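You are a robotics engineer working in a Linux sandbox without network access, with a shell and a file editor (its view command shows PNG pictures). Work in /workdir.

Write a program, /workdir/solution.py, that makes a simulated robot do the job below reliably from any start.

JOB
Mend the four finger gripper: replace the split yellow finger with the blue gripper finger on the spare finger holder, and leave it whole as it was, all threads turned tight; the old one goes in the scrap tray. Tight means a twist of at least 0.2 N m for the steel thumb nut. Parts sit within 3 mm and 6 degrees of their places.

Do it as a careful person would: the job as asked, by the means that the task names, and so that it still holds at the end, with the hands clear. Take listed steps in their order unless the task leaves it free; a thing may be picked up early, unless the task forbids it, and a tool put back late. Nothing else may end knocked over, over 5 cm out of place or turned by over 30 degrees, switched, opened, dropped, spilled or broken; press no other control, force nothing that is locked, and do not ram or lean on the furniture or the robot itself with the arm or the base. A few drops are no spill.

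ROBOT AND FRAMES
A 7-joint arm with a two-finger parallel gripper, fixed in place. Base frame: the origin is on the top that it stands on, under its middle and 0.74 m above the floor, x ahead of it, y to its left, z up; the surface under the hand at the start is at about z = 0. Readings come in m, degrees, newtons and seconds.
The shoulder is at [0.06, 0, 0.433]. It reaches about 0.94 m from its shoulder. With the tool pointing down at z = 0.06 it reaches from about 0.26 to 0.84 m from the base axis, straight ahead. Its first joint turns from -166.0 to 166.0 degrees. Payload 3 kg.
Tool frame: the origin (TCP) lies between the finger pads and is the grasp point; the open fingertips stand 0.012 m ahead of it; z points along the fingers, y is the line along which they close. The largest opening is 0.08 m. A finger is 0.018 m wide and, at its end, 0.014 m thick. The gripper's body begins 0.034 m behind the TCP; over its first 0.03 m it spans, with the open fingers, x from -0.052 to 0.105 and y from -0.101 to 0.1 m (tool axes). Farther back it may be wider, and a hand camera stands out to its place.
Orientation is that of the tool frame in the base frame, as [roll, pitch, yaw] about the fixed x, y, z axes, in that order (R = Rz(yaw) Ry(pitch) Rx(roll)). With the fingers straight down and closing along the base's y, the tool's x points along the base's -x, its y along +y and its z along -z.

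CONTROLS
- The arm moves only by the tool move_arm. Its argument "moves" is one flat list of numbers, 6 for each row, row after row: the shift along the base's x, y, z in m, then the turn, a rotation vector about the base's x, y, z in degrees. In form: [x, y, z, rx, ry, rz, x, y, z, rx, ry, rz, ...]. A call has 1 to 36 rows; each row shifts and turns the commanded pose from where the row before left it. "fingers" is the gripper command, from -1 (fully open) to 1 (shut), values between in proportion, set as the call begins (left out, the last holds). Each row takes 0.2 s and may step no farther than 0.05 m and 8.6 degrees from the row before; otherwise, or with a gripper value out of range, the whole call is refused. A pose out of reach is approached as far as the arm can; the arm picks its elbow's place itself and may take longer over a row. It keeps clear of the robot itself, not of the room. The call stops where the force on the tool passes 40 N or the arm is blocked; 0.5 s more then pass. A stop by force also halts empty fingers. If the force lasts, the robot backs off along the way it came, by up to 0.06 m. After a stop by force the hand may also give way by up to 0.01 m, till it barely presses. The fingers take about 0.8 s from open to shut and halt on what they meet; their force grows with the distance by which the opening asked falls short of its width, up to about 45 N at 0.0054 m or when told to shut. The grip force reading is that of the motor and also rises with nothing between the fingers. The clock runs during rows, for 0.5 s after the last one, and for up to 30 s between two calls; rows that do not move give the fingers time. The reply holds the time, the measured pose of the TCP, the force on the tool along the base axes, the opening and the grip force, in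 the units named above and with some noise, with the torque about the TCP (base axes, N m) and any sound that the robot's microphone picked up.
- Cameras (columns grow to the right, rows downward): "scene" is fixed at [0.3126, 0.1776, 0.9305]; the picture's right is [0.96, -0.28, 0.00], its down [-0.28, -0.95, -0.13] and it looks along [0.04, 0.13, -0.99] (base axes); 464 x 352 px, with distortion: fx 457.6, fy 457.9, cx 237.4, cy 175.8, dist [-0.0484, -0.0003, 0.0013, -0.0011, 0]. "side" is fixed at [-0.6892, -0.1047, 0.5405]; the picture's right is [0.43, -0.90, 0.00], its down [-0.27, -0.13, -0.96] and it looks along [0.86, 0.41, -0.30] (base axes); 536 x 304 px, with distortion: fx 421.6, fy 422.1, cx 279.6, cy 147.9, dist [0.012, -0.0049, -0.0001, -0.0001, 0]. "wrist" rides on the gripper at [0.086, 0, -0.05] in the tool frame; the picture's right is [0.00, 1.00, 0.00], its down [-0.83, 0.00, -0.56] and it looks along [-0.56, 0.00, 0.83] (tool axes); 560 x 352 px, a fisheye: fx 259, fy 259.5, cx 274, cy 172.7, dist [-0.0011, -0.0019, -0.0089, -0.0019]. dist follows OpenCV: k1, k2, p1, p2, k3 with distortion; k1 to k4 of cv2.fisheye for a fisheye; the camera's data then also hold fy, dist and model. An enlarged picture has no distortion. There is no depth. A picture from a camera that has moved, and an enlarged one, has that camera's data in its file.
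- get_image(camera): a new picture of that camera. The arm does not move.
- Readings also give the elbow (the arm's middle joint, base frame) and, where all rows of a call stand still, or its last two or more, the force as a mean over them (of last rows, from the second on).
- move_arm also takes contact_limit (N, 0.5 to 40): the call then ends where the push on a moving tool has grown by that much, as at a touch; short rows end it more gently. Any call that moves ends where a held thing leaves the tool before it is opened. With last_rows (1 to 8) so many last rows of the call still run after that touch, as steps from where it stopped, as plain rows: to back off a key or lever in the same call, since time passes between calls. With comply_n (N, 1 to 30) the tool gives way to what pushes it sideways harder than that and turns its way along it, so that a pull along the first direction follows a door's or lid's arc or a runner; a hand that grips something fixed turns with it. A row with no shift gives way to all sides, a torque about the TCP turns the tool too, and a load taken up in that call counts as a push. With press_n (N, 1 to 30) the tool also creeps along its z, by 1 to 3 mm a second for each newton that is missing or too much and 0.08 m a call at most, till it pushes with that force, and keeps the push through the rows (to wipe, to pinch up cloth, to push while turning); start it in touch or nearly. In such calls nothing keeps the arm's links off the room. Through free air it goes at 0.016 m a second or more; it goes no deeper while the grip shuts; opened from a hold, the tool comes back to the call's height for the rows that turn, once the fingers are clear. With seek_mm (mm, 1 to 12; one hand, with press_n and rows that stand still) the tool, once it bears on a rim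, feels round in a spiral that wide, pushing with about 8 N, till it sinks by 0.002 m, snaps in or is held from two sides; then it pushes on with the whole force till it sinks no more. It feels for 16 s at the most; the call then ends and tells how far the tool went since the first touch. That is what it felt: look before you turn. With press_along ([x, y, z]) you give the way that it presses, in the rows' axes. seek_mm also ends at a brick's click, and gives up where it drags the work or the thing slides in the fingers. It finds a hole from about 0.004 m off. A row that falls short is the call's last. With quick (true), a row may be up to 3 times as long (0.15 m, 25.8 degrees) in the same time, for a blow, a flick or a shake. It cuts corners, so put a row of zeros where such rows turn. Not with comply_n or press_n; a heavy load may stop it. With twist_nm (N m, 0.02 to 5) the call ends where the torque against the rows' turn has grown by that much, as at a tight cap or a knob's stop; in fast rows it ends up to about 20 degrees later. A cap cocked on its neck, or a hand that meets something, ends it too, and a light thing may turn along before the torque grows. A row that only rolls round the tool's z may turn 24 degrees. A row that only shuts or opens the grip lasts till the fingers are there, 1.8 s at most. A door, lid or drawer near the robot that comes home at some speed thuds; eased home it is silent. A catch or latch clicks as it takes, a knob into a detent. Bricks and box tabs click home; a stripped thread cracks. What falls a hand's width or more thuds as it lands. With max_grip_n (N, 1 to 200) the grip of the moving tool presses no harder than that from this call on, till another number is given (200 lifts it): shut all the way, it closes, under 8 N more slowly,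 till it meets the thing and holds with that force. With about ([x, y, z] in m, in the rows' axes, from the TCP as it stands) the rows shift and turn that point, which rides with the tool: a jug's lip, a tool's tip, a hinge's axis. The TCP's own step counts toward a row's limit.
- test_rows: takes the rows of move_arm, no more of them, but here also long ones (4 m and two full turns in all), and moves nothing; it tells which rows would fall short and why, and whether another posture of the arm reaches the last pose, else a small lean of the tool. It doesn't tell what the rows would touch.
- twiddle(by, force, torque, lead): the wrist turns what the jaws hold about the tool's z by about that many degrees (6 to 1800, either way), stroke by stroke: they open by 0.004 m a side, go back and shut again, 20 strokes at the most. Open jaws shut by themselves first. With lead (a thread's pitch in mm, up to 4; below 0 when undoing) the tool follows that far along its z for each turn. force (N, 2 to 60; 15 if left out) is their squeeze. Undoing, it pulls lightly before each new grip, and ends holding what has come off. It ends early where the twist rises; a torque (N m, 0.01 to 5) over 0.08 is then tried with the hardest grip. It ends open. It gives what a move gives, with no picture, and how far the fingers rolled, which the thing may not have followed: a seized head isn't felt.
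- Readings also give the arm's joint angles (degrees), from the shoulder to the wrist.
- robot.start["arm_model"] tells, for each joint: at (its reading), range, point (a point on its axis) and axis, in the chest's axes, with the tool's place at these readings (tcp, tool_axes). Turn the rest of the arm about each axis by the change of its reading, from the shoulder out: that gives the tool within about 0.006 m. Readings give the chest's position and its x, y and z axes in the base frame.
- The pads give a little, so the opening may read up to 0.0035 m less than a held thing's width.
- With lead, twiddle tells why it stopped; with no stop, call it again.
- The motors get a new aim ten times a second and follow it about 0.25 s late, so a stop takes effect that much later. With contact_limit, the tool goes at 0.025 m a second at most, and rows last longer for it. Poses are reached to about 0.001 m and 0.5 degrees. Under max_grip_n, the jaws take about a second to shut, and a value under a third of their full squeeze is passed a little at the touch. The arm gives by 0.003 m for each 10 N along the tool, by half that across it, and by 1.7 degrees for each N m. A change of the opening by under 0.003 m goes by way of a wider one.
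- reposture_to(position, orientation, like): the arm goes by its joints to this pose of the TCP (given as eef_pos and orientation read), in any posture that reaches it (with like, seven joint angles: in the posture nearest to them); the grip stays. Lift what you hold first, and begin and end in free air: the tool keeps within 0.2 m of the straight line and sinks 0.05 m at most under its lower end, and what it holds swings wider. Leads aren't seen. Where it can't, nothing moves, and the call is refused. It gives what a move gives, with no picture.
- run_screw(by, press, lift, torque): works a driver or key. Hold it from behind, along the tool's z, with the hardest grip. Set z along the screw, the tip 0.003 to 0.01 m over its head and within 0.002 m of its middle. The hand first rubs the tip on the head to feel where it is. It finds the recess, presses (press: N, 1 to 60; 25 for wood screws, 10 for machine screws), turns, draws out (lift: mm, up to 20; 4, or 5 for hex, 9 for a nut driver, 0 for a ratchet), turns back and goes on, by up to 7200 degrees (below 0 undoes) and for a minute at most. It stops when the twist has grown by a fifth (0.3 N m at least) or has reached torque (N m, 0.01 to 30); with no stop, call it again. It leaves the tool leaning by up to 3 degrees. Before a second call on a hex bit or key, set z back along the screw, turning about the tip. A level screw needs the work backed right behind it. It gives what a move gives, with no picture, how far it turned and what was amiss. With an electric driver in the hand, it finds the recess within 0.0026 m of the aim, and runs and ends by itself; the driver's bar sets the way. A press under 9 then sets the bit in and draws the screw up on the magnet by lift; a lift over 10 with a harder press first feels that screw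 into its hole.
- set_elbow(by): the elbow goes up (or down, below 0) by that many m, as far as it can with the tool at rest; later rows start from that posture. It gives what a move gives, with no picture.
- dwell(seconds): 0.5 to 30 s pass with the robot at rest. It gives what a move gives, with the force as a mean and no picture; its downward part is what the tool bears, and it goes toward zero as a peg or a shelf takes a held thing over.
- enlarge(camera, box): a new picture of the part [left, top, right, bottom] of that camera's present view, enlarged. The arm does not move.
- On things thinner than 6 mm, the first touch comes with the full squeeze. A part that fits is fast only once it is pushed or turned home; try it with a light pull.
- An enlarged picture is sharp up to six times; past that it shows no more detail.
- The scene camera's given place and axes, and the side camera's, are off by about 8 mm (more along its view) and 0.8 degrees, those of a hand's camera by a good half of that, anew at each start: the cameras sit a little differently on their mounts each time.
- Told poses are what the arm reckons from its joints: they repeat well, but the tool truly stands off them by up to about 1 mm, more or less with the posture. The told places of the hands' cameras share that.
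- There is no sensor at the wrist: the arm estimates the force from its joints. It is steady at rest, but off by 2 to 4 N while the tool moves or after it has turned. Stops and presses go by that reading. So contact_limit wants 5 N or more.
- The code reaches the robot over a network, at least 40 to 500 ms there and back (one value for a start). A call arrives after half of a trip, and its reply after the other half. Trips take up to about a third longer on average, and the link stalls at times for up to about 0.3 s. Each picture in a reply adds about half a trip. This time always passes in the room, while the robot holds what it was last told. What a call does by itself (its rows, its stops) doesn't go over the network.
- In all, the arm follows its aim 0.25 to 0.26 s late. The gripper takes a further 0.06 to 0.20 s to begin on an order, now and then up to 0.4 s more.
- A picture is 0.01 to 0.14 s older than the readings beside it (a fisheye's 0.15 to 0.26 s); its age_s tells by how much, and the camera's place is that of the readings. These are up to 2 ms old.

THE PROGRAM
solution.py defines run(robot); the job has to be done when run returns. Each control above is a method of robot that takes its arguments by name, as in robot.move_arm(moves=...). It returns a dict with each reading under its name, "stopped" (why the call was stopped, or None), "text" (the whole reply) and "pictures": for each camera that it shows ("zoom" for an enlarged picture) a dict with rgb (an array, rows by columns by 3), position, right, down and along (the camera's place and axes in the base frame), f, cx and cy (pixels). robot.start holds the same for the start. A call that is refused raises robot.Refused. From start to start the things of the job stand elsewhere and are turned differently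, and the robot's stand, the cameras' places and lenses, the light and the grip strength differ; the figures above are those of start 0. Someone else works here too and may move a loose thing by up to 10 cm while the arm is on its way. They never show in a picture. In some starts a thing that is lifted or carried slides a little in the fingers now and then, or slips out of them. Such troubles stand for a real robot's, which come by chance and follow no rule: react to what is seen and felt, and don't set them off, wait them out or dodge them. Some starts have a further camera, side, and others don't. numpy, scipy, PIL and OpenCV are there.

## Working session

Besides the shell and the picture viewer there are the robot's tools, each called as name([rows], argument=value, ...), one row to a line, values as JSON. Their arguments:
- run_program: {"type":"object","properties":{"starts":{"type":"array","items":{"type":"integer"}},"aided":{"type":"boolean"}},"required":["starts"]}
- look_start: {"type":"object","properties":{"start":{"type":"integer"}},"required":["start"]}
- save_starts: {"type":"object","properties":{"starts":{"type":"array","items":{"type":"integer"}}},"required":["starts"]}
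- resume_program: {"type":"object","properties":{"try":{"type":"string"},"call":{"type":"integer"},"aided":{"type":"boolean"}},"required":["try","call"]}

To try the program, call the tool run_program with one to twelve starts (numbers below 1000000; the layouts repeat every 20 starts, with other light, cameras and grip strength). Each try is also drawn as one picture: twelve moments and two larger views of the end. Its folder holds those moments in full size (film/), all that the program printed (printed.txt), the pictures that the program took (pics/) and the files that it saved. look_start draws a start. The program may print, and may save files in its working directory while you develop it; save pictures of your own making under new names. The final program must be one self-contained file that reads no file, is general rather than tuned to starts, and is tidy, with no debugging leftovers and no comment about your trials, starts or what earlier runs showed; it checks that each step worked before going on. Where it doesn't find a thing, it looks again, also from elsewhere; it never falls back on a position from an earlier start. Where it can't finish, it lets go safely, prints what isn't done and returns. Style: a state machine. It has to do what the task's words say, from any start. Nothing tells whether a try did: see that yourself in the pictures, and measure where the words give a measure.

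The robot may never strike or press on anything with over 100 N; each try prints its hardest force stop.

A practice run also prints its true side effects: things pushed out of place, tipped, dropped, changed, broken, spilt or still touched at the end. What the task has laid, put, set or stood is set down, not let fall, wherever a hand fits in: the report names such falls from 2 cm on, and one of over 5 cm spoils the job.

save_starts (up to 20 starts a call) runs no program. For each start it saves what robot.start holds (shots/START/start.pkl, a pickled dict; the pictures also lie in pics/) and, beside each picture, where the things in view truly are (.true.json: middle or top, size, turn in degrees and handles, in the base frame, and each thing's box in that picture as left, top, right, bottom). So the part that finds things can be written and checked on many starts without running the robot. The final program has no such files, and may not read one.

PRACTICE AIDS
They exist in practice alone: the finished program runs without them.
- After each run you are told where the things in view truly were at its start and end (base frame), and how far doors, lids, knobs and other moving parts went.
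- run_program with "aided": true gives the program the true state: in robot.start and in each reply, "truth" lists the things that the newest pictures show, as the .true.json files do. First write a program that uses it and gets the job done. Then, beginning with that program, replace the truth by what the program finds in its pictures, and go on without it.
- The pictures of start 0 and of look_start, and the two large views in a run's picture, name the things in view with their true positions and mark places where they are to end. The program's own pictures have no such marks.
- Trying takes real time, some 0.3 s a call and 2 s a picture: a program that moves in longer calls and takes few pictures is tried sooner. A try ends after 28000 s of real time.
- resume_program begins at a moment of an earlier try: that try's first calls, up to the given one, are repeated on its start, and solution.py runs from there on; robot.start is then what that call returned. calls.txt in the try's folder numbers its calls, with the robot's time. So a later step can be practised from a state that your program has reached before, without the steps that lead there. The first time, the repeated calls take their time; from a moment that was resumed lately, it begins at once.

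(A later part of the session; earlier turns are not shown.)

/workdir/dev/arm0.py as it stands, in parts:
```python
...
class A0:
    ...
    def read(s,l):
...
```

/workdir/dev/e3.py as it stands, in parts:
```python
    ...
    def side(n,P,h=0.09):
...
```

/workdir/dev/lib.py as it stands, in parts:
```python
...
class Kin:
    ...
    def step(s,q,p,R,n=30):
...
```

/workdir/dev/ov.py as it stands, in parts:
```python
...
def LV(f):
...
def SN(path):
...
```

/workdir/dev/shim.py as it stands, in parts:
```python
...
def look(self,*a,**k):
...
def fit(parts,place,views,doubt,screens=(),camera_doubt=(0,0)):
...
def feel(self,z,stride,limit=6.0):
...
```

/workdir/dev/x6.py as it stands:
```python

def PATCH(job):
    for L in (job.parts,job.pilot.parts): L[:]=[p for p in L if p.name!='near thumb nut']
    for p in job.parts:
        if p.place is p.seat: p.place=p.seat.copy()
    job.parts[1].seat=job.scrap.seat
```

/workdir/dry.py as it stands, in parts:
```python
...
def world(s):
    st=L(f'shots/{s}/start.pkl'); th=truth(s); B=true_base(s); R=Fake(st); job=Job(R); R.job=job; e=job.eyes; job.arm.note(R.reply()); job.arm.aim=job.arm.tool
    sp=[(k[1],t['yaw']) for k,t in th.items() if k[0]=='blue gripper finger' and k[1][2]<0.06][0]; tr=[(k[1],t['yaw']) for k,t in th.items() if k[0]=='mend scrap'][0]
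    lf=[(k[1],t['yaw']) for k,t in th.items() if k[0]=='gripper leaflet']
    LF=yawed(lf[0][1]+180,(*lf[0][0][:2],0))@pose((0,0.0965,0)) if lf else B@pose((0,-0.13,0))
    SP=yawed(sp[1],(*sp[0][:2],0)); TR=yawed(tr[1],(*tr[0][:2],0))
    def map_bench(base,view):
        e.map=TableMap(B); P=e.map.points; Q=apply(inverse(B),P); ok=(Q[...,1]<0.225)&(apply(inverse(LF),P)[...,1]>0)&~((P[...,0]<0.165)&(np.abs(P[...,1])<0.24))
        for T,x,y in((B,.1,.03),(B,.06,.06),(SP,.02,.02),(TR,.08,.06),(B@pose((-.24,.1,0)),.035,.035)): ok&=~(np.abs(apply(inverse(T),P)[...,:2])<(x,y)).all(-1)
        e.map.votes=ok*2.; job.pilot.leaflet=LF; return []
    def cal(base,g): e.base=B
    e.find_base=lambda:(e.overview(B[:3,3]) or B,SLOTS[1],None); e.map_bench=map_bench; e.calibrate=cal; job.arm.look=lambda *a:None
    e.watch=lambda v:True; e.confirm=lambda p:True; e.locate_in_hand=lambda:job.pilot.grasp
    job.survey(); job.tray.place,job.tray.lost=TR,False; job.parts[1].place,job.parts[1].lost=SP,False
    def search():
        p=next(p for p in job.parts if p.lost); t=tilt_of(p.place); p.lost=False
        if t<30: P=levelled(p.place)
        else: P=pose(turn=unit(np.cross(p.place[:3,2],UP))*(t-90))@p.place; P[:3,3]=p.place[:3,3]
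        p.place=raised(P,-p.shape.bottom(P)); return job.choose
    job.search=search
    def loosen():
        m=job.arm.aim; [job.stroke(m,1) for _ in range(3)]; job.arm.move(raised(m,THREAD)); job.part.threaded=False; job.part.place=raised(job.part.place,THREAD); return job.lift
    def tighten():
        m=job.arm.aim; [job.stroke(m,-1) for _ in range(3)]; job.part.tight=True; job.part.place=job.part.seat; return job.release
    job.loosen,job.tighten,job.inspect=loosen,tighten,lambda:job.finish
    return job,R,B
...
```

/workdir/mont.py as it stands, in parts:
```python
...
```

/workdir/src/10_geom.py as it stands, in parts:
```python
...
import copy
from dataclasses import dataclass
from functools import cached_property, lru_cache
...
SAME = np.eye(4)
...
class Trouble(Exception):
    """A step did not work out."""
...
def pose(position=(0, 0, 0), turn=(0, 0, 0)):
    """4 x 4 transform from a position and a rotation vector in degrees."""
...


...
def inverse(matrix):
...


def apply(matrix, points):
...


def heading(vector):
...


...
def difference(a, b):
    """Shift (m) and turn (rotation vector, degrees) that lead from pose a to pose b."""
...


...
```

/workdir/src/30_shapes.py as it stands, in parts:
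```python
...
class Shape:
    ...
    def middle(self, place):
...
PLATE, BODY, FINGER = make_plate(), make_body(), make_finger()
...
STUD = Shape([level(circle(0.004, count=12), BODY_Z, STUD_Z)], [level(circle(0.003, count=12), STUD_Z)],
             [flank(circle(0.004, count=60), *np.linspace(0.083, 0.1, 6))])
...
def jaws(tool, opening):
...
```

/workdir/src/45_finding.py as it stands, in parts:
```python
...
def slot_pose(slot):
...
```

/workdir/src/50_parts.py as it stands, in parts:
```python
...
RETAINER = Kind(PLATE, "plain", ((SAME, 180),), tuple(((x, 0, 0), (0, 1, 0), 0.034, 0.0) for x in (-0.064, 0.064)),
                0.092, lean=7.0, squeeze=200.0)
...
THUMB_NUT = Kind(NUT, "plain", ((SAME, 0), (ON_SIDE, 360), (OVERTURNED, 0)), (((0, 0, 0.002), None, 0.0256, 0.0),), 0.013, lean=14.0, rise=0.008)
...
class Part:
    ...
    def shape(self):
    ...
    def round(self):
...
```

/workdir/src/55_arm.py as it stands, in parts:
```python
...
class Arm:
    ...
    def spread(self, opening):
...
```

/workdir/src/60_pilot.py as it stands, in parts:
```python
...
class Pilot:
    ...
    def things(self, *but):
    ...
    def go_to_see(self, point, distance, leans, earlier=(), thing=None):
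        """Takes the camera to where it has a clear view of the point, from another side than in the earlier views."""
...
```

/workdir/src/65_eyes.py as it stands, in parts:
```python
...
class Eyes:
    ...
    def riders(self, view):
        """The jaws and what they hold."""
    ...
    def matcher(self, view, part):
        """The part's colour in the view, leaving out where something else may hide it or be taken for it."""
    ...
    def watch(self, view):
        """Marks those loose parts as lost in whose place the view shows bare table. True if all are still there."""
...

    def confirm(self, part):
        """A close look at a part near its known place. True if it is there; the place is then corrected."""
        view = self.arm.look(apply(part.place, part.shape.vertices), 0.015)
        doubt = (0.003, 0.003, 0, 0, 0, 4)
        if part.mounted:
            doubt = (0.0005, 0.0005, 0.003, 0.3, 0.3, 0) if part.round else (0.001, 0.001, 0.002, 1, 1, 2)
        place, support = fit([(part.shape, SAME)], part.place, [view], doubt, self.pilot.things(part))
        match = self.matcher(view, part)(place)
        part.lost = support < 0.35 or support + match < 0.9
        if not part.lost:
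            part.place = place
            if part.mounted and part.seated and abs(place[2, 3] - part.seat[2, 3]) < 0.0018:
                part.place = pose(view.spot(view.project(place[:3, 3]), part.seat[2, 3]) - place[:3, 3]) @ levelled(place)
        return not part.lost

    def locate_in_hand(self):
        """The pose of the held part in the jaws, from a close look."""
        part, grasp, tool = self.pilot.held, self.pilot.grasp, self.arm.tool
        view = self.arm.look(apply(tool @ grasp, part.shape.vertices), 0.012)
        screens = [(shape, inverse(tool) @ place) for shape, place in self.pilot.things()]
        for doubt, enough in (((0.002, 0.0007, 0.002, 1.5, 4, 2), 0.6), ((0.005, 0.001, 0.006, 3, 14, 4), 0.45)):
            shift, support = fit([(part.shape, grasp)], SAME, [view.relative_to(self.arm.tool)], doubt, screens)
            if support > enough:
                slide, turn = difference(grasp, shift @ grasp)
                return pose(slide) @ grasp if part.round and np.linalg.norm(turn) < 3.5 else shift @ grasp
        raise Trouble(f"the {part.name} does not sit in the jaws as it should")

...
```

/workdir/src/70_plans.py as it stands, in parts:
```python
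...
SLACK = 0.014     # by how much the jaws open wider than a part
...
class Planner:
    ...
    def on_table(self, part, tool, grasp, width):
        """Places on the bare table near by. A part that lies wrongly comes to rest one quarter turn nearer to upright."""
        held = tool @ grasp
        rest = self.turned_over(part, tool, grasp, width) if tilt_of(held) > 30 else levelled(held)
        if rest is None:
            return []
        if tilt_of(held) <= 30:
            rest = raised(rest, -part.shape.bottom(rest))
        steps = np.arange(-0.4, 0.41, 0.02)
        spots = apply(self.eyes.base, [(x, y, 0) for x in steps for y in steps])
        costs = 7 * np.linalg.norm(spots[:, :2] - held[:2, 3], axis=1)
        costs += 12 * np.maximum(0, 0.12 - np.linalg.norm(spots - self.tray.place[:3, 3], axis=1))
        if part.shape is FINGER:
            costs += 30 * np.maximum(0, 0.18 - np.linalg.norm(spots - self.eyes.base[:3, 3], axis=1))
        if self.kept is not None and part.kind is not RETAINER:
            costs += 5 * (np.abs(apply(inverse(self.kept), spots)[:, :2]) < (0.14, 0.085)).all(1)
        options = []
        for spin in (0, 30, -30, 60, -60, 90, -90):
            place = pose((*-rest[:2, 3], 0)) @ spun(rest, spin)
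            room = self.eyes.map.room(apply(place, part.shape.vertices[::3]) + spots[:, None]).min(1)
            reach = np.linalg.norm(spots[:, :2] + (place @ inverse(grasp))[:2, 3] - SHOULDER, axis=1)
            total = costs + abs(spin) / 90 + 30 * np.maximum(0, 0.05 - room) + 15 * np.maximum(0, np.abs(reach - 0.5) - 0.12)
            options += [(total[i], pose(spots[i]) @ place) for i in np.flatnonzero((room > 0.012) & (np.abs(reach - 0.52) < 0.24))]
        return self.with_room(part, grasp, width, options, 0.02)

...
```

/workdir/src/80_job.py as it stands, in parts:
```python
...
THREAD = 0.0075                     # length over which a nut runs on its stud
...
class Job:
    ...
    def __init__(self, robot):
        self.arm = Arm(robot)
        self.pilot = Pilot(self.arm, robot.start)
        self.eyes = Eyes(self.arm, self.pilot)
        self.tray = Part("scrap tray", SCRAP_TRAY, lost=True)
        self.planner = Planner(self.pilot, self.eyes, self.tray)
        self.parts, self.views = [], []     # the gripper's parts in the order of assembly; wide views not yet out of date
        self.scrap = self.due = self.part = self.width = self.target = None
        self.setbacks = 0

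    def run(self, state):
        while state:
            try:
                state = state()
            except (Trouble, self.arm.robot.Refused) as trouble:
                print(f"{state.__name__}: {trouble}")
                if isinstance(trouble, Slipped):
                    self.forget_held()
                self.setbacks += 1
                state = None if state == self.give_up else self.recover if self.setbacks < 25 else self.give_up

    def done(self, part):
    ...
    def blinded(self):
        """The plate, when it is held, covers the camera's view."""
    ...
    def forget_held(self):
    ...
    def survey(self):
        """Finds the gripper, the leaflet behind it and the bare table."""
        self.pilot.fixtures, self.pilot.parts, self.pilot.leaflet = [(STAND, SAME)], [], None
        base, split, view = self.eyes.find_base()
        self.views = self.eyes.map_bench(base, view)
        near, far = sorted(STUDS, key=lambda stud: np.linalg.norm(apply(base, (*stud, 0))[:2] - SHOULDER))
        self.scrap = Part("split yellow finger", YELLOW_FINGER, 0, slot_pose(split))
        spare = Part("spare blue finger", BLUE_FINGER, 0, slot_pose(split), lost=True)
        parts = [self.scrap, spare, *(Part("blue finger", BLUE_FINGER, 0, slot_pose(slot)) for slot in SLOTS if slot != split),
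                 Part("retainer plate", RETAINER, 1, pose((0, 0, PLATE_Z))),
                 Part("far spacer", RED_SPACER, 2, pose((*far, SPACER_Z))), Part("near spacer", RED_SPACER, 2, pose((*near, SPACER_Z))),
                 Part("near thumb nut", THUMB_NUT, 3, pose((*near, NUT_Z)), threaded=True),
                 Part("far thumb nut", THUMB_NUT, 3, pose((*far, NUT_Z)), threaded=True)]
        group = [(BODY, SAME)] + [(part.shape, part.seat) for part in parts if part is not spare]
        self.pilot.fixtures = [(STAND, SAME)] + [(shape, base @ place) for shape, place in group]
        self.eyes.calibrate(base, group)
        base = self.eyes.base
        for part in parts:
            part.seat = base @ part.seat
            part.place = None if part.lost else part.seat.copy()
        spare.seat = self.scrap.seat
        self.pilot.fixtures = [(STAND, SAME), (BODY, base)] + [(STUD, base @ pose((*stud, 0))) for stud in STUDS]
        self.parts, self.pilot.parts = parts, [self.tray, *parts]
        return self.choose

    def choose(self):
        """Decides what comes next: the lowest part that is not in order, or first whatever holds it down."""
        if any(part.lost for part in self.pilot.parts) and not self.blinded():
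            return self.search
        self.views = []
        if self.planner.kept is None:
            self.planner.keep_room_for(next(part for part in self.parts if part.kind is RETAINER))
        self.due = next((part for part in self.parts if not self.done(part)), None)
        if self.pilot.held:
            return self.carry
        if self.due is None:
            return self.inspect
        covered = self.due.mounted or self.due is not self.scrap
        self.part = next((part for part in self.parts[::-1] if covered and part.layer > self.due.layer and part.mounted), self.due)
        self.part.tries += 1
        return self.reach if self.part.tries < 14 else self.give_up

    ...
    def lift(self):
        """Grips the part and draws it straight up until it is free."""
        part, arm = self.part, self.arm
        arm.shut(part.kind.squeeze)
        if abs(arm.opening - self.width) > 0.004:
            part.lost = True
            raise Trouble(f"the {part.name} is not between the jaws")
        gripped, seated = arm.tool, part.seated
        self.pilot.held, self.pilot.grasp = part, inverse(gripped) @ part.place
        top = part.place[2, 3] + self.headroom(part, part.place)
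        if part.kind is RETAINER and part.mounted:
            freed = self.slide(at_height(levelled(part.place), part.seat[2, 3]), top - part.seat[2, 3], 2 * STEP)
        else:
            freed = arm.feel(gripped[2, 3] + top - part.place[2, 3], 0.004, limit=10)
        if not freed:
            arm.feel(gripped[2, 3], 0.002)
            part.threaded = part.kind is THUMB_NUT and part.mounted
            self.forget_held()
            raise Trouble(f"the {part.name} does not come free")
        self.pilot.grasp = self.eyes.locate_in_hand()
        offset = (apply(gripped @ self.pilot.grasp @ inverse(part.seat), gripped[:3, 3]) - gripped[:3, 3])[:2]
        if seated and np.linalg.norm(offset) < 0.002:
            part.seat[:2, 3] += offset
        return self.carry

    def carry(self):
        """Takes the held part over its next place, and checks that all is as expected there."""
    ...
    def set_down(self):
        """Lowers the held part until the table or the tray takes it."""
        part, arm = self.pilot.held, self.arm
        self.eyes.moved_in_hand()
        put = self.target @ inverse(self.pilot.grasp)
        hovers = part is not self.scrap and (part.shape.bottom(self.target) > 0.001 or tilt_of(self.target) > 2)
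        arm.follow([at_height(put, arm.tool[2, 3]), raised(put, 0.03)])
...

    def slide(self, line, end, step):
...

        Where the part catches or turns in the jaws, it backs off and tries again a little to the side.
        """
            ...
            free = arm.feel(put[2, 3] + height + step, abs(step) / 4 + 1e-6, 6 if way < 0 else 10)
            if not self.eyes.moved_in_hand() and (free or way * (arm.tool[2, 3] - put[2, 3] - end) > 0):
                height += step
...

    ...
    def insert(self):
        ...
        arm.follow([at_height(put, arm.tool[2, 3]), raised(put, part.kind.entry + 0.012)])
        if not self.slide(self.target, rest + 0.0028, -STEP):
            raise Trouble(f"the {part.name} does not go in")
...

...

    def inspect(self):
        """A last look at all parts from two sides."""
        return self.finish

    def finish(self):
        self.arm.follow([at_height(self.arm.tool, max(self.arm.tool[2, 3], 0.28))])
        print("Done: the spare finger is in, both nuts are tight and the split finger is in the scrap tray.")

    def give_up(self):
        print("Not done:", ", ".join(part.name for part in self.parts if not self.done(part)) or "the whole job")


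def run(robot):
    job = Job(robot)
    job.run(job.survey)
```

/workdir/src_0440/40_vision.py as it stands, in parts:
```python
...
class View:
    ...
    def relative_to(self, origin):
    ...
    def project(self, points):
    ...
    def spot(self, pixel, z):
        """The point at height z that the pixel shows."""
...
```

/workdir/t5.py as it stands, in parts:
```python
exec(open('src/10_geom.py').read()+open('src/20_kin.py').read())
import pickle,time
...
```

View /workdir/v/a.png

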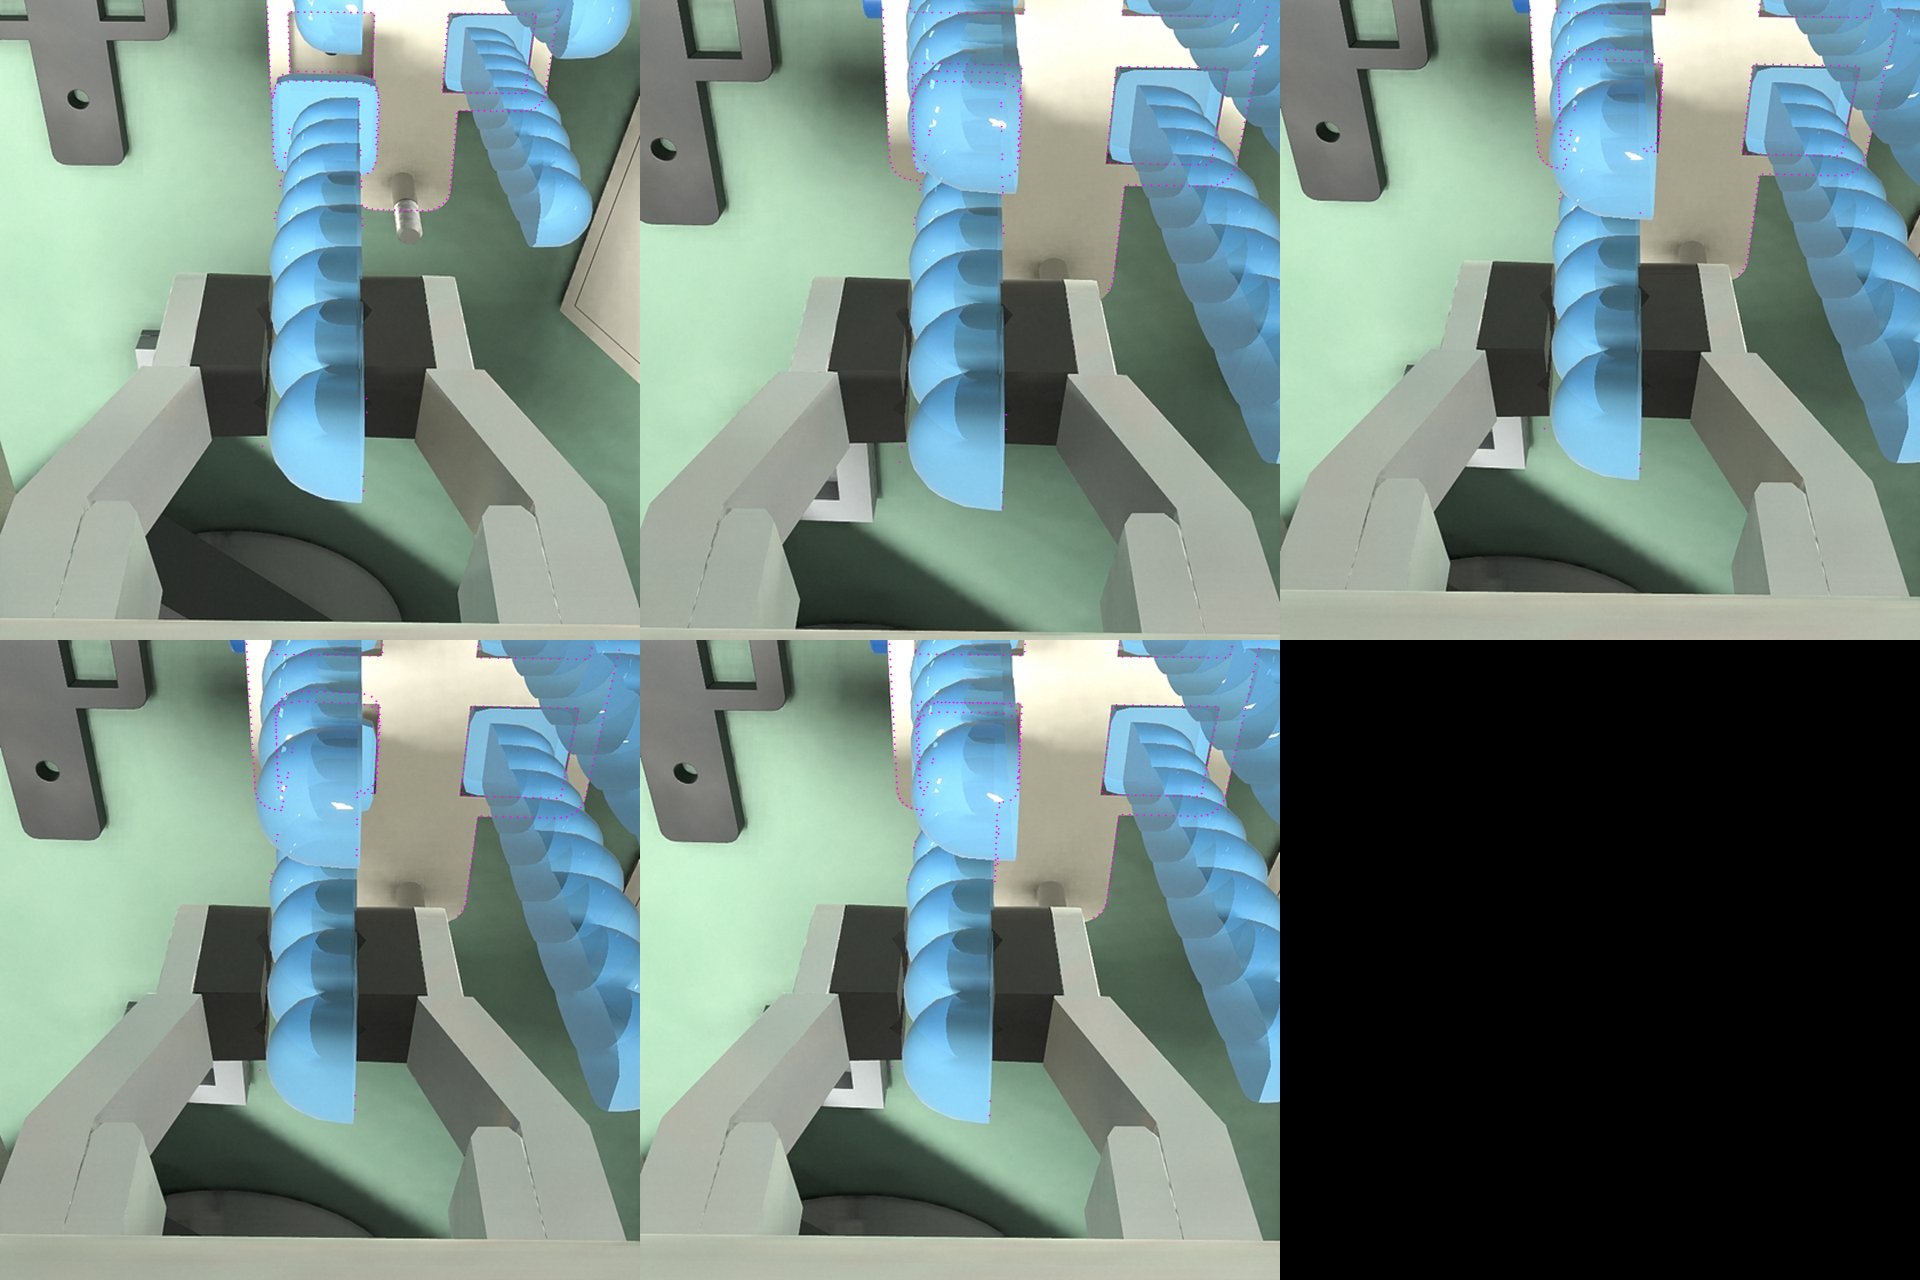

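```bash
cd /workdir && cat > t47.py <<'E'
exec(open('dev/ov.py').read())
for d,sn,n in (('runs/035_start2','s0465_insert',466),('runs/035_start2','s0465_insert',471),('runs/036_start2','s0453_insert',455),('runs/036_start2','s0465_insert',467),('runs/036_start2','s0465_insert',471)):
    job=SN(d+'/'+sn); p=job.pilot; G=p.grasp; part=p.held; v=LV(f'{d}/v{n:04d}.pkl')
    S,q=fit([(FINGER,G)],SAME,[v.relative_to(v.tool)],(0.002,0.0007,0.002,1.5,4,2),[(s,inverse(v.tool)@P) for s,P in p.things()]); G=S@G
    seat0=job.eyes.base@slot_pose((-0.02,0.025)); out=[]
    for dz in (0,0.0007):
        seat,q2=fit([(BODY,inverse(seat0)@job.eyes.base)],seat0,[v],(0.002,0.002,dz,0,0,0.7),[t for t in p.things() if t[0] is not BODY]+[(FINGER,v.tool@G)])
        out+=[np.round(1000*seat[:3,3],1),round(q2,2),round(heading(seat[:3,0]),2)]
    put=seat@inverse(G)
    print(n,round(q,2),'cal',np.round(1000*seat0[:3,3],1),*out,'put',np.round(1000*put[:3,3],1),Rotation.from_matrix(put[:3,:3]).as_euler('xyz',degrees=True).round(1))
E
python3 t47.py; grep -E "^(47[2-9]|48[0-5]) " runs/035_start2/moves.txt | grep move_arm | cut -c1-190; echo; grep -E "^(47[2-9]|4[89][0-9]|50.) " runs/036_start2/moves.txt | grep move_arm | cut -c1-190
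```

```text
466 0.79 cal [375.  289.6  65.9] [374.5 289.3  65.9] 0.98 135.46 [374.7 289.6  66.5] 0.97 135.32 put [374.7 288.4 144.5] [-178.4   -9.6   44.3]
471 0.95 cal [375.  289.6  65.9] [374.4 289.4  65.9] 0.95 135.52 [374.6 289.6  66.4] 0.95 135.35 put [374.9 288.8 144.4] [-178.3   -9.4   44.4]
455 0.78 cal [375.  289.6  65.9] [374.6 289.3  65.9] 0.99 135.48 [374.8 289.6  66.6] 0.97 135.33 put [374.7 288.3 144.8] [-178.4   -9.9   44.2]
467 0.84 cal [375.  289.6  65.9] [374.9 289.4  65.9] 0.98 135.42 [375.1 289.6  66.4] 0.99 135.32 put [374.8 288.1 144.8] [-178.1  -10.2   44.5]
471 0.88 cal [375.  289.6  65.9] [374.8 289.3  65.9] 0.97 135.45 [375.  289.6  66.5] 0.97 135.27 put [375.5 288.8 144.7] [-177.9   -9.5   44.3]
472 1143.3 move_arm 2 {'contact_limit': 15} [0.3755, 0.2878, 0.1573] [-178.3, -9.7, 44.0] F [0.7, 0.5, 0.1] T [-0.01, 0.08, -0.18] op 0.0135 24.7 j [27.9, 16.6, 9.4, 154.8, -17.6, -0.6, -169
473 1145.4 move_arm 5 {'contact_limit': 6} [0.3757, 0.288, 0.1512] [-178.3, -9.7, 44.0] F [-0.7, 0.2, -0.5] T [-0.14, -0.05, 0.11] op 0.0135 24.3 j [29.3, 17.8, 7.9, 154.4, -18.0, -1.5, -169
476 1149.2 move_arm 2 {'contact_limit': 15} [0.3757, 0.288, 0.1528] [-178.3, -9.7, 44.0] F [0.2, -0.4, -0.5] T [0.11, -0.08, -0.07] op 0.0135 24.5 j [29.1, 17.6, 8.2, 154.5, -18.0, -1.4, -16
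477 1151.0 move_arm 4 {'contact_limit': 6} [0.3755, 0.2887, 0.147] [-178.3, -9.7, 44.0] F [-0.1, 0.3, 0.0] T [-0.05, 0.27, 0.1] op 0.0135 24.5 j [30.4, 18.7, 6.9, 154.2, -18.3, -2.2, -169.0]
480 1155.0 move_arm 2 {'contact_limit': 15} [0.3755, 0.2887, 0.1471] [-178.3, -9.7, 44.0] F [-0.4, 0.3, -0.3] T [0.03, 0.02, 0.03] op 0.0135 24.6 j [30.3, 18.7, 7.0, 154.2, -18.3, -2.2, -169
481 1156.6 move_arm 4 {'contact_limit': 6} [0.3753, 0.2888, 0.146] [-178.3, -9.7, 44.0] F [0.2, -0.6, 0.9] T [-0.1, -0.01, -0.2] op 0.0135 23.9 j [30.8, 18.9, 6.6, 154.1, -18.4, -2.4, -168.9
482 1158.2 move_arm 4 {'contact_limit': 6} [0.3753, 0.2883, 0.1459] [-178.1, -9.8, 43.9] F [-0.5, 0.2, 1.2] T [-0.05, 0.06, 0.21] op 0.0135 24.2 j [30.0, 18.9, 7.1, 154.2, -18.5, -2.6, -169.
485 1162.8 move_arm 6 {'contact_limit': 6.0} [0.3753, 0.2885, 0.146] [-178.2, -9.7, 44.0] F [-0.5, 0.5, -0.1] T [0.02, 0.06, -0.2] op 0.0135 24.5 j [30.2, 18.9, 7.0, 154.1, -18.7, -2.4, -168

472 1148.8 move_arm 2 {'contact_limit': 15} [0.3734, 0.288, 0.1577] [-178.5, -10.2, 44.5] F [0.1, -0.1, -0.2] T [0.01, 0.01, -0.01] op 0.0135 25.1 j [28.8, 16.5, 8.4, 155.2, -19.4, -1.5, -16
473 1150.8 move_arm 5 {'contact_limit': 6} [0.3737, 0.2881, 0.1525] [-178.5, -10.2, 44.5] F [-0.3, -0.4, 0.7] T [-0.16, -0.01, 0.15] op 0.0135 25.7 j [30.1, 17.5, 7.0, 154.9, -19.8, -2.3, -1
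476 1154.8 move_arm 2 {'contact_limit': 15} [0.3753, 0.2898, 0.1544] [-177.9, -7.8, 44.4] F [-0.9, 0.2, -0.9] T [-0.01, -0.16, -0.17] op 0.0135 24.7 j [23.9, 17.3, 13.3, 153.5, -18.5, 2.4, -
477 1156.9 move_arm 5 {'contact_limit': 6} [0.3753, 0.2897, 0.1512] [-177.9, -7.8, 44.4] F [1.4, -1.2, 1.2] T [0.18, -0.04, -0.13] op 0.0135 25.1 j [24.8, 17.9, 12.4, 153.3, -18.9, 1.8, -169
478 1158.4 move_arm 2 {'contact_limit': 6} [0.3754, 0.2897, 0.1511] [-177.8, -7.8, 44.3] F [-0.6, 0.0, 3.4] T [-0.13, 0.07, 0.11] op 0.0135 24.8 j [24.5, 17.9, 12.6, 153.2, -18.9, 1.9, -169.
481 1162.5 move_arm 2 {'contact_limit': 15} [0.3759, 0.2903, 0.1528] [-177.1, -5.9, 43.9] F [0.3, -0.6, -2.1] T [0.2, 0.12, -0.05] op 0.0135 25.3 j [20.1, 17.8, 17.2, 152.4, -16.7, 5.3, -171
482 1164.7 move_arm 5 {'contact_limit': 6} [0.3766, 0.2901, 0.151] [-177.2, -5.9, 43.9] F [1.0, 0.3, 0.6] T [-0.22, 0.03, -0.13] op 0.0135 25.0 j [20.6, 18.2, 16.6, 152.2, -17.2, 5.1, -170.8
483 1166.4 move_arm 3 {'contact_limit': 6} [0.3761, 0.2903, 0.151] [-177.5, -6.0, 44.0] F [0.6, -0.8, 0.7] T [0.03, -0.04, 0.05] op 0.0135 25.1 j [21.7, 18.1, 15.6, 152.3, -17.9, 4.8, -170.1
486 1170.2 move_arm 2 {'contact_limit': 15} [0.3754, 0.2917, 0.1531] [-176.9, -6.7, 43.9] F [0.2, -0.8, 0.4] T [0.08, -0.14, 0.01] op 0.0135 24.9 j [20.0, 17.9, 17.2, 152.7, -17.2, 4.0, -170
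487 1171.7 move_arm 4 {'contact_limit': 6} [0.3751, 0.2918, 0.1524] [-177.2, -7.1, 44.0] F [-0.5, 0.1, -0.2] T [0.18, 0.07, -0.02] op 0.0135 25.6 j [21.6, 17.9, 15.6, 152.8, -18.1, 3.4, -170
490 1175.7 move_arm 2 {'contact_limit': 15} [0.3768, 0.2892, 0.1549] [-177.2, -7.1, 44.0] F [-0.5, 0.6, -0.5] T [-0.1, -0.24, -0.04] op 0.0135 25.4 j [20.3, 17.5, 16.5, 153.0, -17.8, 3.7, -1
491 1177.7 move_arm 4 {'contact_limit': 6} [0.3769, 0.2892, 0.1511] [-177.2, -7.1, 44.0] F [0.7, 0.3, 1.1] T [-0.09, 0.13, 0.12] op 0.0135 25.1 j [21.2, 18.2, 15.5, 152.8, -18.4, 3.2, -170.1
492 1179.1 move_arm 2 {'contact_limit': 6} [0.3769, 0.2893, 0.151] [-177.2, -7.0, 44.0] F [-0.4, 0.0, 3.0] T [-0.05, 0.06, 0.03] op 0.0135 24.9 j [21.3, 18.2, 15.5, 152.8, -18.4, 3.3, -170.1
495 1183.0 move_arm 2 {'contact_limit': 15} [0.3761, 0.2892, 0.153] [-177.2, -7.1, 44.0] F [-0.2, 0.0, -0.7] T [0.17, -0.05, 0.04] op 0.0135 24.6 j [20.9, 17.8, 16.0, 153.0, -18.3, 3.4, -170
496 1184.8 move_arm 4 {'contact_limit': 6} [0.3764, 0.2896, 0.151] [-177.2, -7.1, 44.0] F [-0.3, 1.2, 0.8] T [-0.21, -0.05, 0.0] op 0.0135 25.1 j [21.3, 18.2, 15.5, 152.8, -18.6, 3.2, -169.8
497 1186.6 move_arm 3 {'contact_limit': 6} [0.3762, 0.2897, 0.151] [-177.2, -7.0, 44.0] F [0.1, -0.1, 0.5] T [-0.17, -0.17, 0.01] op 0.0135 25.3 j [21.3, 18.2, 15.5, 152.8, -18.7, 3.2, -169.
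500 1190.3 move_arm 2 {'contact_limit': 15} [0.3748, 0.2913, 0.1534] [-177.6, -7.4, 44.0] F [1.2, -0.7, -0.6] T [0.31, 0.12, 0.21] op 0.0135 25.1 j [22.7, 17.6, 14.5, 153.1, -19.2, 3.0, -168
501 1192.3 move_arm 4 {'contact_limit': 6} [0.3751, 0.2907, 0.1515] [-177.6, -7.4, 44.0] F [0.0, -0.2, 1.6] T [-0.22, -0.03, -0.04] op 0.0135 24.9 j [23.0, 18.0, 14.0, 153.0, -19.7, 2.7, -16
502 1194.2 move_arm 4 {'contact_limit': 6} [0.3751, 0.2909, 0.1515] [-177.7, -7.4, 44.0] F [1.1, -0.8, -0.6] T [0.04, 0.01, 0.0] op 0.0135 25.1 j [23.2, 18.0, 13.8, 152.9, -19.9, 2.7, -168.3
```

```bash
cd /workdir && python3 - <<'E'
def sub(f,a,b):
    s=open(f).read(); assert s.count(a)==1,(f,a,s.count(a)); open(f,'w').write(s.replace(a,b))
def cut(f,a,b,new):
    s=open(f).read(); i=s.index(a); j=s.index(b,i) if b else len(s); open(f,'w').write(s[:i]+new+s[j:])
f='src/65_eyes.py'
cut(f,'    def locate_in_hand',None,'''    def look_at_hand(self, *places):
        """A close look at the held part, and at these other places for it."""
        outlines = [apply(place, self.pilot.held.shape.vertices) for place in (self.arm.tool @ self.pilot.grasp, *places)]
        return self.arm.look(np.vstack(outlines), 0.012)

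    def locate_in_hand(self, view):
        """The pose of the held part in the jaws."""
        part, grasp, tool = self.pilot.held, self.pilot.grasp, self.arm.tool
        screens = [(shape, inverse(tool) @ place) for shape, place in self.pilot.things()]
        for doubt, enough in (((0.002, 0.0007, 0.002, 1.5, 4, 2), 0.6), ((0.005, 0.001, 0.006, 3, 14, 4), 0.45)):
            shift, support = fit([(part.shape, grasp)], SAME, [view.relative_to(tool)], doubt, screens)
            if support > enough:
                slide, turn = difference(grasp, shift @ grasp)
                return pose(slide) @ grasp if part.round and np.linalg.norm(turn) < 3.5 else shift @ grasp
        raise Trouble(f"the {part.name} does not sit in the jaws as it should")

    def moved_in_hand(self):
        """Whether the held part has slid or turned in the jaws; its pose there is then corrected."""
        grasp = self.locate_in_hand(self.look_at_hand())
        slide, turn = difference(self.pilot.grasp, grasp)
        if moved := np.linalg.norm(slide) > 0.0015 or np.linalg.norm(turn) > 1.3:
            self.pilot.grasp = grasp
        return moved

    def seat_offset(self, view):
        """By how much this view shows the held part's seat off its known place."""
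        part, things = self.pilot.held, self.pilot.things()
        guides = (BODY,) if part.shape is FINGER else (STUD, PLATE)
        group = [(shape, inverse(part.seat) @ place) for shape, place in things if shape in guides]
        screens = [(shape, place) for shape, place in things if shape not in guides] + self.riders(view)
        seat, support = fit(group, part.seat, [view], (0.002, 0.002, 0.0007, 0, 0, 0.7), screens)
        if support < 0.4:
            raise Trouble(f"the seat of the {part.name} does not look as it should")
        return (seat - part.seat)[:3, 3] * (1, 1, 0)
''')
f='src/80_job.py'
cut(f,'        self.pilot.grasp = self.eyes.locate_in_hand()\n        offset','        return self.carry','''        if part.kind is RETAINER and seated:
            self.pilot.grasp = self.eyes.locate_in_hand(self.eyes.look_at_hand())
            offset = apply(gripped @ self.pilot.grasp @ inverse(part.seat), gripped[:3, 3]) - gripped[:3, 3]
            part.seat[:2, 3] += np.clip(offset[:2] / 2, -0.0007, 0.0007)
''')
sub(f,'''        self.eyes.moved_in_hand()
        put = self.target''','''        self.pilot.grasp = self.eyes.locate_in_hand(self.eyes.look_at_hand())
        put = self.target''')
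sub(f,"            if not self.eyes.moved_in_hand() and (free or","            turned = part.kind is RETAINER and self.eyes.moved_in_hand()\n            if not turned and (free or")
sub(f,'''        self.pilot.grasp = self.eyes.locate_in_hand()
        rest = THREAD * (part.kind is THUMB_NUT)
        put = self.target @ inverse(self.pilot.grasp)
''','''        view = self.eyes.look_at_hand(part.seat)
        self.pilot.grasp = self.eyes.locate_in_hand(view)
        line = self.target if self.blinded() else pose(self.eyes.seat_offset(view)) @ self.target
        put, rest = line @ inverse(self.pilot.grasp), THREAD * (part.kind is THUMB_NUT)
''')
sub(f,"if not self.slide(self.target, rest","if not self.slide(line, rest")
sub(f,"        spare.seat = self.scrap.seat\n","")
sub(f,"Where the part catches or turns in the jaws, it backs off and tries again a little to the side.","Where the part catches, it backs off and tries again a little to the side. The plate turns in the jaws\n        before a catch can be felt, so it is looked at after each step.")
E
sed -i 's/e.locate_in_hand=lambda:job.pilot.grasp/e.locate_in_hand=lambda v:job.pilot.grasp; e.seat_offset=lambda v:np.zeros(3)/' dry.py
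sed -i "s/^    job.parts\[1\].seat=job.scrap.seat//" dev/x6.py
python3 build.py snap=runs/026_start2/s0356_choose extra=dev/x6.py "code=HALT=lambda job,name: job.setbacks>1 or (job.part and job.part.tries>3)"
```

```text
runs/026_start2/s0356_choose.snap 356 choose
```

resume_program(try="026_start2", call=356)

```text
start 2: the program ran to its end; ended at 1395 s after 243 calls; force stops 0; side effects: mend spacer1 on the floor; picture: runs/037_start2/film.png
truly, at the start (base frame, m): blue gripper finger middle [0.403, 0.318, 0.115], turned 135.0 degrees; blue gripper finger middle [0.193, 0.271, 0.049], turned -39.0 degrees; blue gripper finger middle [0.438, 0.283, 0.115], turned -45.0 degrees; blue gripper finger middle [0.41, 0.255, 0.115], turned -45.0 degrees; retainer plate middle [0.407, 0.286, 0.076], turned -135.0 degrees; red spacer middle [0.455, 0.334, 0.085], turned -135.0 degrees; red spacer middle [0.359, 0.238, 0.085], turned -135.0 degrees; steel thumb nut middle [0.455, 0.334, 0.097], turned -135.0 degrees; steel thumb nut middle [0.359, 0.238, 0.097], turned -135.0 degrees; split yellow finger middle [0.375, 0.29, 0.115], turned 135.0 degrees; mend scrap top [0.626, 0.477, 0.004], turned -135.0 degrees; spare finger holder middle [0.166, 0.187, 0.007], turned -135.0 degrees
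truly, at the end (base frame, m): blue gripper finger middle [0.403, 0.319, 0.115], turned 135.0 degrees; blue gripper finger middle [0.374, 0.29, 0.115], turned 134.0 degrees; blue gripper finger middle [0.438, 0.283, 0.115], turned -45.0 degrees; blue gripper finger middle [0.41, 0.255, 0.115], turned -45.0 degrees; retainer plate middle [0.407, 0.286, 0.076], turned -135.0 degrees; red spacer middle [0.463, 0.428, 0.005], turned -135.0 degrees; red spacer middle [-0.058, 1.635, -0.735], turned 34.0 degrees; steel thumb nut middle [0.534, 0.386, 0.008], turned -74.0 degrees; steel thumb nut middle [0.582, 0.718, 0.008], turned 66.0 degrees; split yellow finger middle [0.627, 0.478, 0.053], turned 135.0 degrees; mend scrap top [0.626, 0.477, 0.004], turned -135.0 degrees; gripper leaflet middle [0.566, 0.142, 0.133], turned -143.0 degrees; stock carton middle [0.831, 0.286, 0.035], turned -138.0 degrees; scrap tray middle [0.626, 0.477, 0.015], turned -135.0 degrees
] set_down retainer plate -> [307.5 384.9   3.9] yaw 45.1 tilt 0.0
   fit locate_in_hand [404] q 0.93 [ 0.1 -0.  -0. ] [-0. -0. -0.]
   touch 408 at [353.5 431.1  14.6] for 7.9 set_down
[408 t1019 cpu4] release retainer plate 
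   fit confirm [413] q 0.81 [1.2 1.2 0. ] [ 0.  0. -0.]
[413 t1027 cpu4] reach split yellow finger 
   fit confirm [418] q 0.89 [-0.3  0.7  1.6] [0.1 0.1 0. ]
[420 t1042 cpu5] lift split yellow finger 
[423 t1049 cpu5] carry split yellow finger 
   fit confirm [427] q 0.89 [-0.  -0.4  0. ] [-0.  0. -0.]
[427 t1057 cpu5] set_down split yellow finger -> [626.  477.8   4. ] yaw 135.2 tilt 0.0
   fit locate_in_hand [428] q 0.90 [ 0.9 -1.4 -1.6] [ 1.2 -0.7  0.3]
   touch 432 at [628.8 479.1  83. ] for 75.3 set_down
[432 t1070 cpu5] release split yellow finger 
   fit confirm [437] q 0.80 [1.4 1.  0. ] [ 0.  -0.   0.1]
[437 t1077 cpu5] reach spare blue finger 
   fit confirm [442] q 0.79 [0.1 0.7 0. ] [ 0.  -0.   0.4]
[444 t1096 cpu6] lift spare blue finger 
[447 t1102 cpu7] carry spare blue finger 
[449 t1113 cpu7] insert spare blue finger -> [375.  289.6  65.9] yaw 135.2 tilt 0.0
   fit locate_in_hand [451] q 0.80 [ 0.9  2.1 -0.8] [-1.   0.2 -1. ]
   fit seat_offset [451] q 0.98 [-0.3  0.2  0.7] [0. 0. 0.]
   touch 459 at [374.7 288.8 146.3] for 140.9 insert
[459 t1129 cpu7] release spare blue finger 
   fit confirm [464] q 0.75 [-0.6 -0.3  1.1] [ 0.4 -0.4 -0.2]
[464 t1137 cpu7] reach retainer plate 
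   fit confirm [470] q 0.77 [-0.1  0.1  0. ] [-0. -0.  0.]
[472 t1158 cpu8] lift retainer plate 
[475 t1164 cpu8] carry retainer plate 
   sound 476 ['heard: thud, thud']
carry: the part slipped out of the jaws
[476 t1167 cpu9] recover retainer plate 
[478 t1171 cpu9] search  
   recognise retainer plate [484, 487] [326.9 419.    4. ] 1.80 [329.8 425.2   4.6] yaw 55.8 tilt 0.2
[487 t1190 cpu11] reach retainer plate 
   fit confirm [492] q 0.81 [ 0.5 -0.2  0. ] [ 0.   0.  -0.1]
[494 t1209 cpu12] lift retainer plate 
[497 t1214 cpu12] carry retainer plate 
[498 t1220 cpu13] insert retainer plate -> [406.7 286.3  75.9] yaw 45.2 tilt 0.0
   fit locate_in_hand [500] q 0.89 [ 0.4 -0.1  0.6] [-0.2 -0.2 -0.2]
   touch 566 at [452.7 332.2  86.2] for 80.4 insert
[566 t1323 cpu15] release retainer plate 
   fit confirm [571] q 0.90 [ 0.2 -0.1 -0.4] [ 0.2  0.  -0.2]
[571 t1331 cpu15] reach far spacer 
[575 t1339 cpu16] search  
The near spacer is nowhere to be found.
[599 t1394 cpu17] give_up far spacer 
Not done: far spacer, near spacer, far thumb nut
```

```bash
cd /workdir && python3 - <<'E'
def sub(f,a,b):
    s=open(f).read(); assert s.count(a)==1,(f,a,s.count(a)); open(f,'w').write(s.replace(a,b))
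def cut(f,a,b,new):
    s=open(f).read(); i=s.index(a); j=s.index(b,i) if b else len(s); open(f,'w').write(s[:i]+new+s[j:])
f='src/70_plans.py'
sub(f,'''        if self.kept is not None and part.kind is not RETAINER:
            costs += 5 * (np.abs(apply(inverse(self.kept), spots)[:, :2]) < (0.14, 0.085)).all(1)
''','''        if part.kind is not RETAINER:
            costs += 8 * np.maximum(0, apply(inverse(self.pilot.leaflet), spots)[:, 1] - 0.12)      # away from the table's edge
            if self.kept is not None:
                beside = (np.abs(apply(inverse(self.kept), spots)[:, :2]) - (0.102, 0.045)).max(1)
                costs += np.interp(beside, (0.035, 0.04, 0.1), (5, 1, 0))
''')
f='src/65_eyes.py'
cut(f,'    def confirm(self','        doubt = (0.003, 0.003, 0, 0, 0, 4)','''    def confirm(self, part, views=None):
        """Checks a part near its known place, by a close look unless views are given. True if it is there; the place is then corrected."""
        views = views or [self.arm.look(apply(part.place, part.shape.vertices), 0.015)]
''')
sub(f,'''part.place, [view], doubt, self.pilot.things(part))
        match = self.matcher(view, part)(place)
''','''part.place, views, doubt, self.pilot.things(part))
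        match = max(self.matcher(view, part)(place) for view in views)
''')
sub(f,"pose(view.spot(view.project(place[:3, 3]), part.seat[2, 3])","pose(views[0].spot(views[0].project(place[:3, 3]), part.seat[2, 3])")
f='src/80_job.py'
sub(f,"        self.setbacks = 0\n","        self.setbacks = 0\n        self.shaken = self.inspected = False    # since the last inspection: something has fallen; nothing has been touched\n")
sub(f,"                    self.forget_held()\n                self.setbacks","                    self.forget_held()\n                    self.shaken = True\n                self.setbacks")
sub(f,'''        if self.due is None:
            return self.inspect
''','''        if self.shaken or self.due is None:
            return self.finish if self.inspected and not self.shaken else self.inspect
        self.inspected = False
''')
cut(f,'    def inspect(self)','    def finish','''    def inspect(self):
        """Looks over the gripper from two sides, and into the tray."""
        views = []
        for _ in range(2):
            self.pilot.go_to_see(apply(self.eyes.base, (0, 0, 0.1)), 0.22, (10, 30), views)
            views.append(self.arm.look())
            self.eyes.watch(views[-1])
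        for part in self.parts:
            if part.mounted and not part.round:
                self.eyes.confirm(part, views)
        if self.due is None and not self.scrap.lost:
            self.pilot.go_to_see(self.scrap.shape.middle(self.scrap.place), 0.26, (10, 30), thing=self.scrap)
            self.eyes.confirm(self.tray)
            self.eyes.confirm(self.scrap)
        self.shaken, self.inspected = False, True
        return self.choose

''')
cut(f,'    def give_up(self)','def run(robot)','''    def give_up(self):
        """Puts down what is held, clears the hand and tells what is left."""
        arm, left = self.arm, [part.name for part in self.parts if not self.done(part)]
        print("Not done:", ", ".join(left) if left else "the last inspection" if self.parts else "the whole job")
        self.due = None
        if self.pilot.held:
            with suppress(Trouble):
                self.carry()
            with suppress(Trouble):
                arm.feel(0.0, 0.002)
            arm.spread(self.width + SLACK)
        arm.feel(max(arm.tool[2, 3] + 0.01, 0.28), 0.004, limit=12)


''')
sub('src/10_geom.py',"from dataclasses","from contextlib import suppress\nfrom dataclasses")
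E
sed -i 's/job.loosen,job.tighten,job.inspect=loosen,tighten,lambda:job.finish/job.loosen,job.tighten=loosen,tighten; e.confirm=lambda p,v=None:True; job.arm.look=lambda *a:View(job.arm.wrist_picture,job.arm.tool@job.arm.mount)/' dry.py; bash dryall.sh
```

```text
1 picks 12 reps 27 margin 7 cpu 36 []
2 picks 12 reps 12 margin 7 cpu 31 []
3 picks 12 reps 21 margin 6 cpu 32 []
4 picks 12 reps 21 margin 8 cpu 33 []
5 picks 12 reps 21 margin 6 cpu 30 []
6 picks 12 reps 6 margin 1 cpu 27 []
7 picks 12 reps 15 margin 10 cpu 33 []
8 picks 12 reps 9 margin 7 cpu 29 []
9 picks 12 reps 3 margin 0 cpu 28 []
10 picks 12 reps 18 margin 5 cpu 32 []
11 picks 12 reps 27 margin 7 cpu 37 []
12 picks 12 reps 30 margin 7 cpu 38 []
13 picks 2 reps 3 margin 0 cpu 54 [('carry', 'near thumb nut', 'noway'), ('carry', 'near thumb nut', 'noway'), ('carry', 'near thumb nut', 'noway')]
14 picks 12 reps 12 margin 8 cpu 28 []
15 picks 12 reps 6 margin 9 cpu 27 []
16 picks 12 reps 6 margin 0 cpu 24 []
17 picks 12 reps 9 margin 12 cpu 29 []
Not done: near thumb nut, far thumb nut
18 picks 22 reps 15 margin 6 cpu 47 []
19 picks 12 reps 12 margin 6 cpu 37 []
0 picks 10 reps 18 margin 0 cpu 60 [('carry', 'near thumb nut', 'noway'), ('reach', 'near thumb nut', 'noway'), ('reach', 'near thumb nut', 'noway')]
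```

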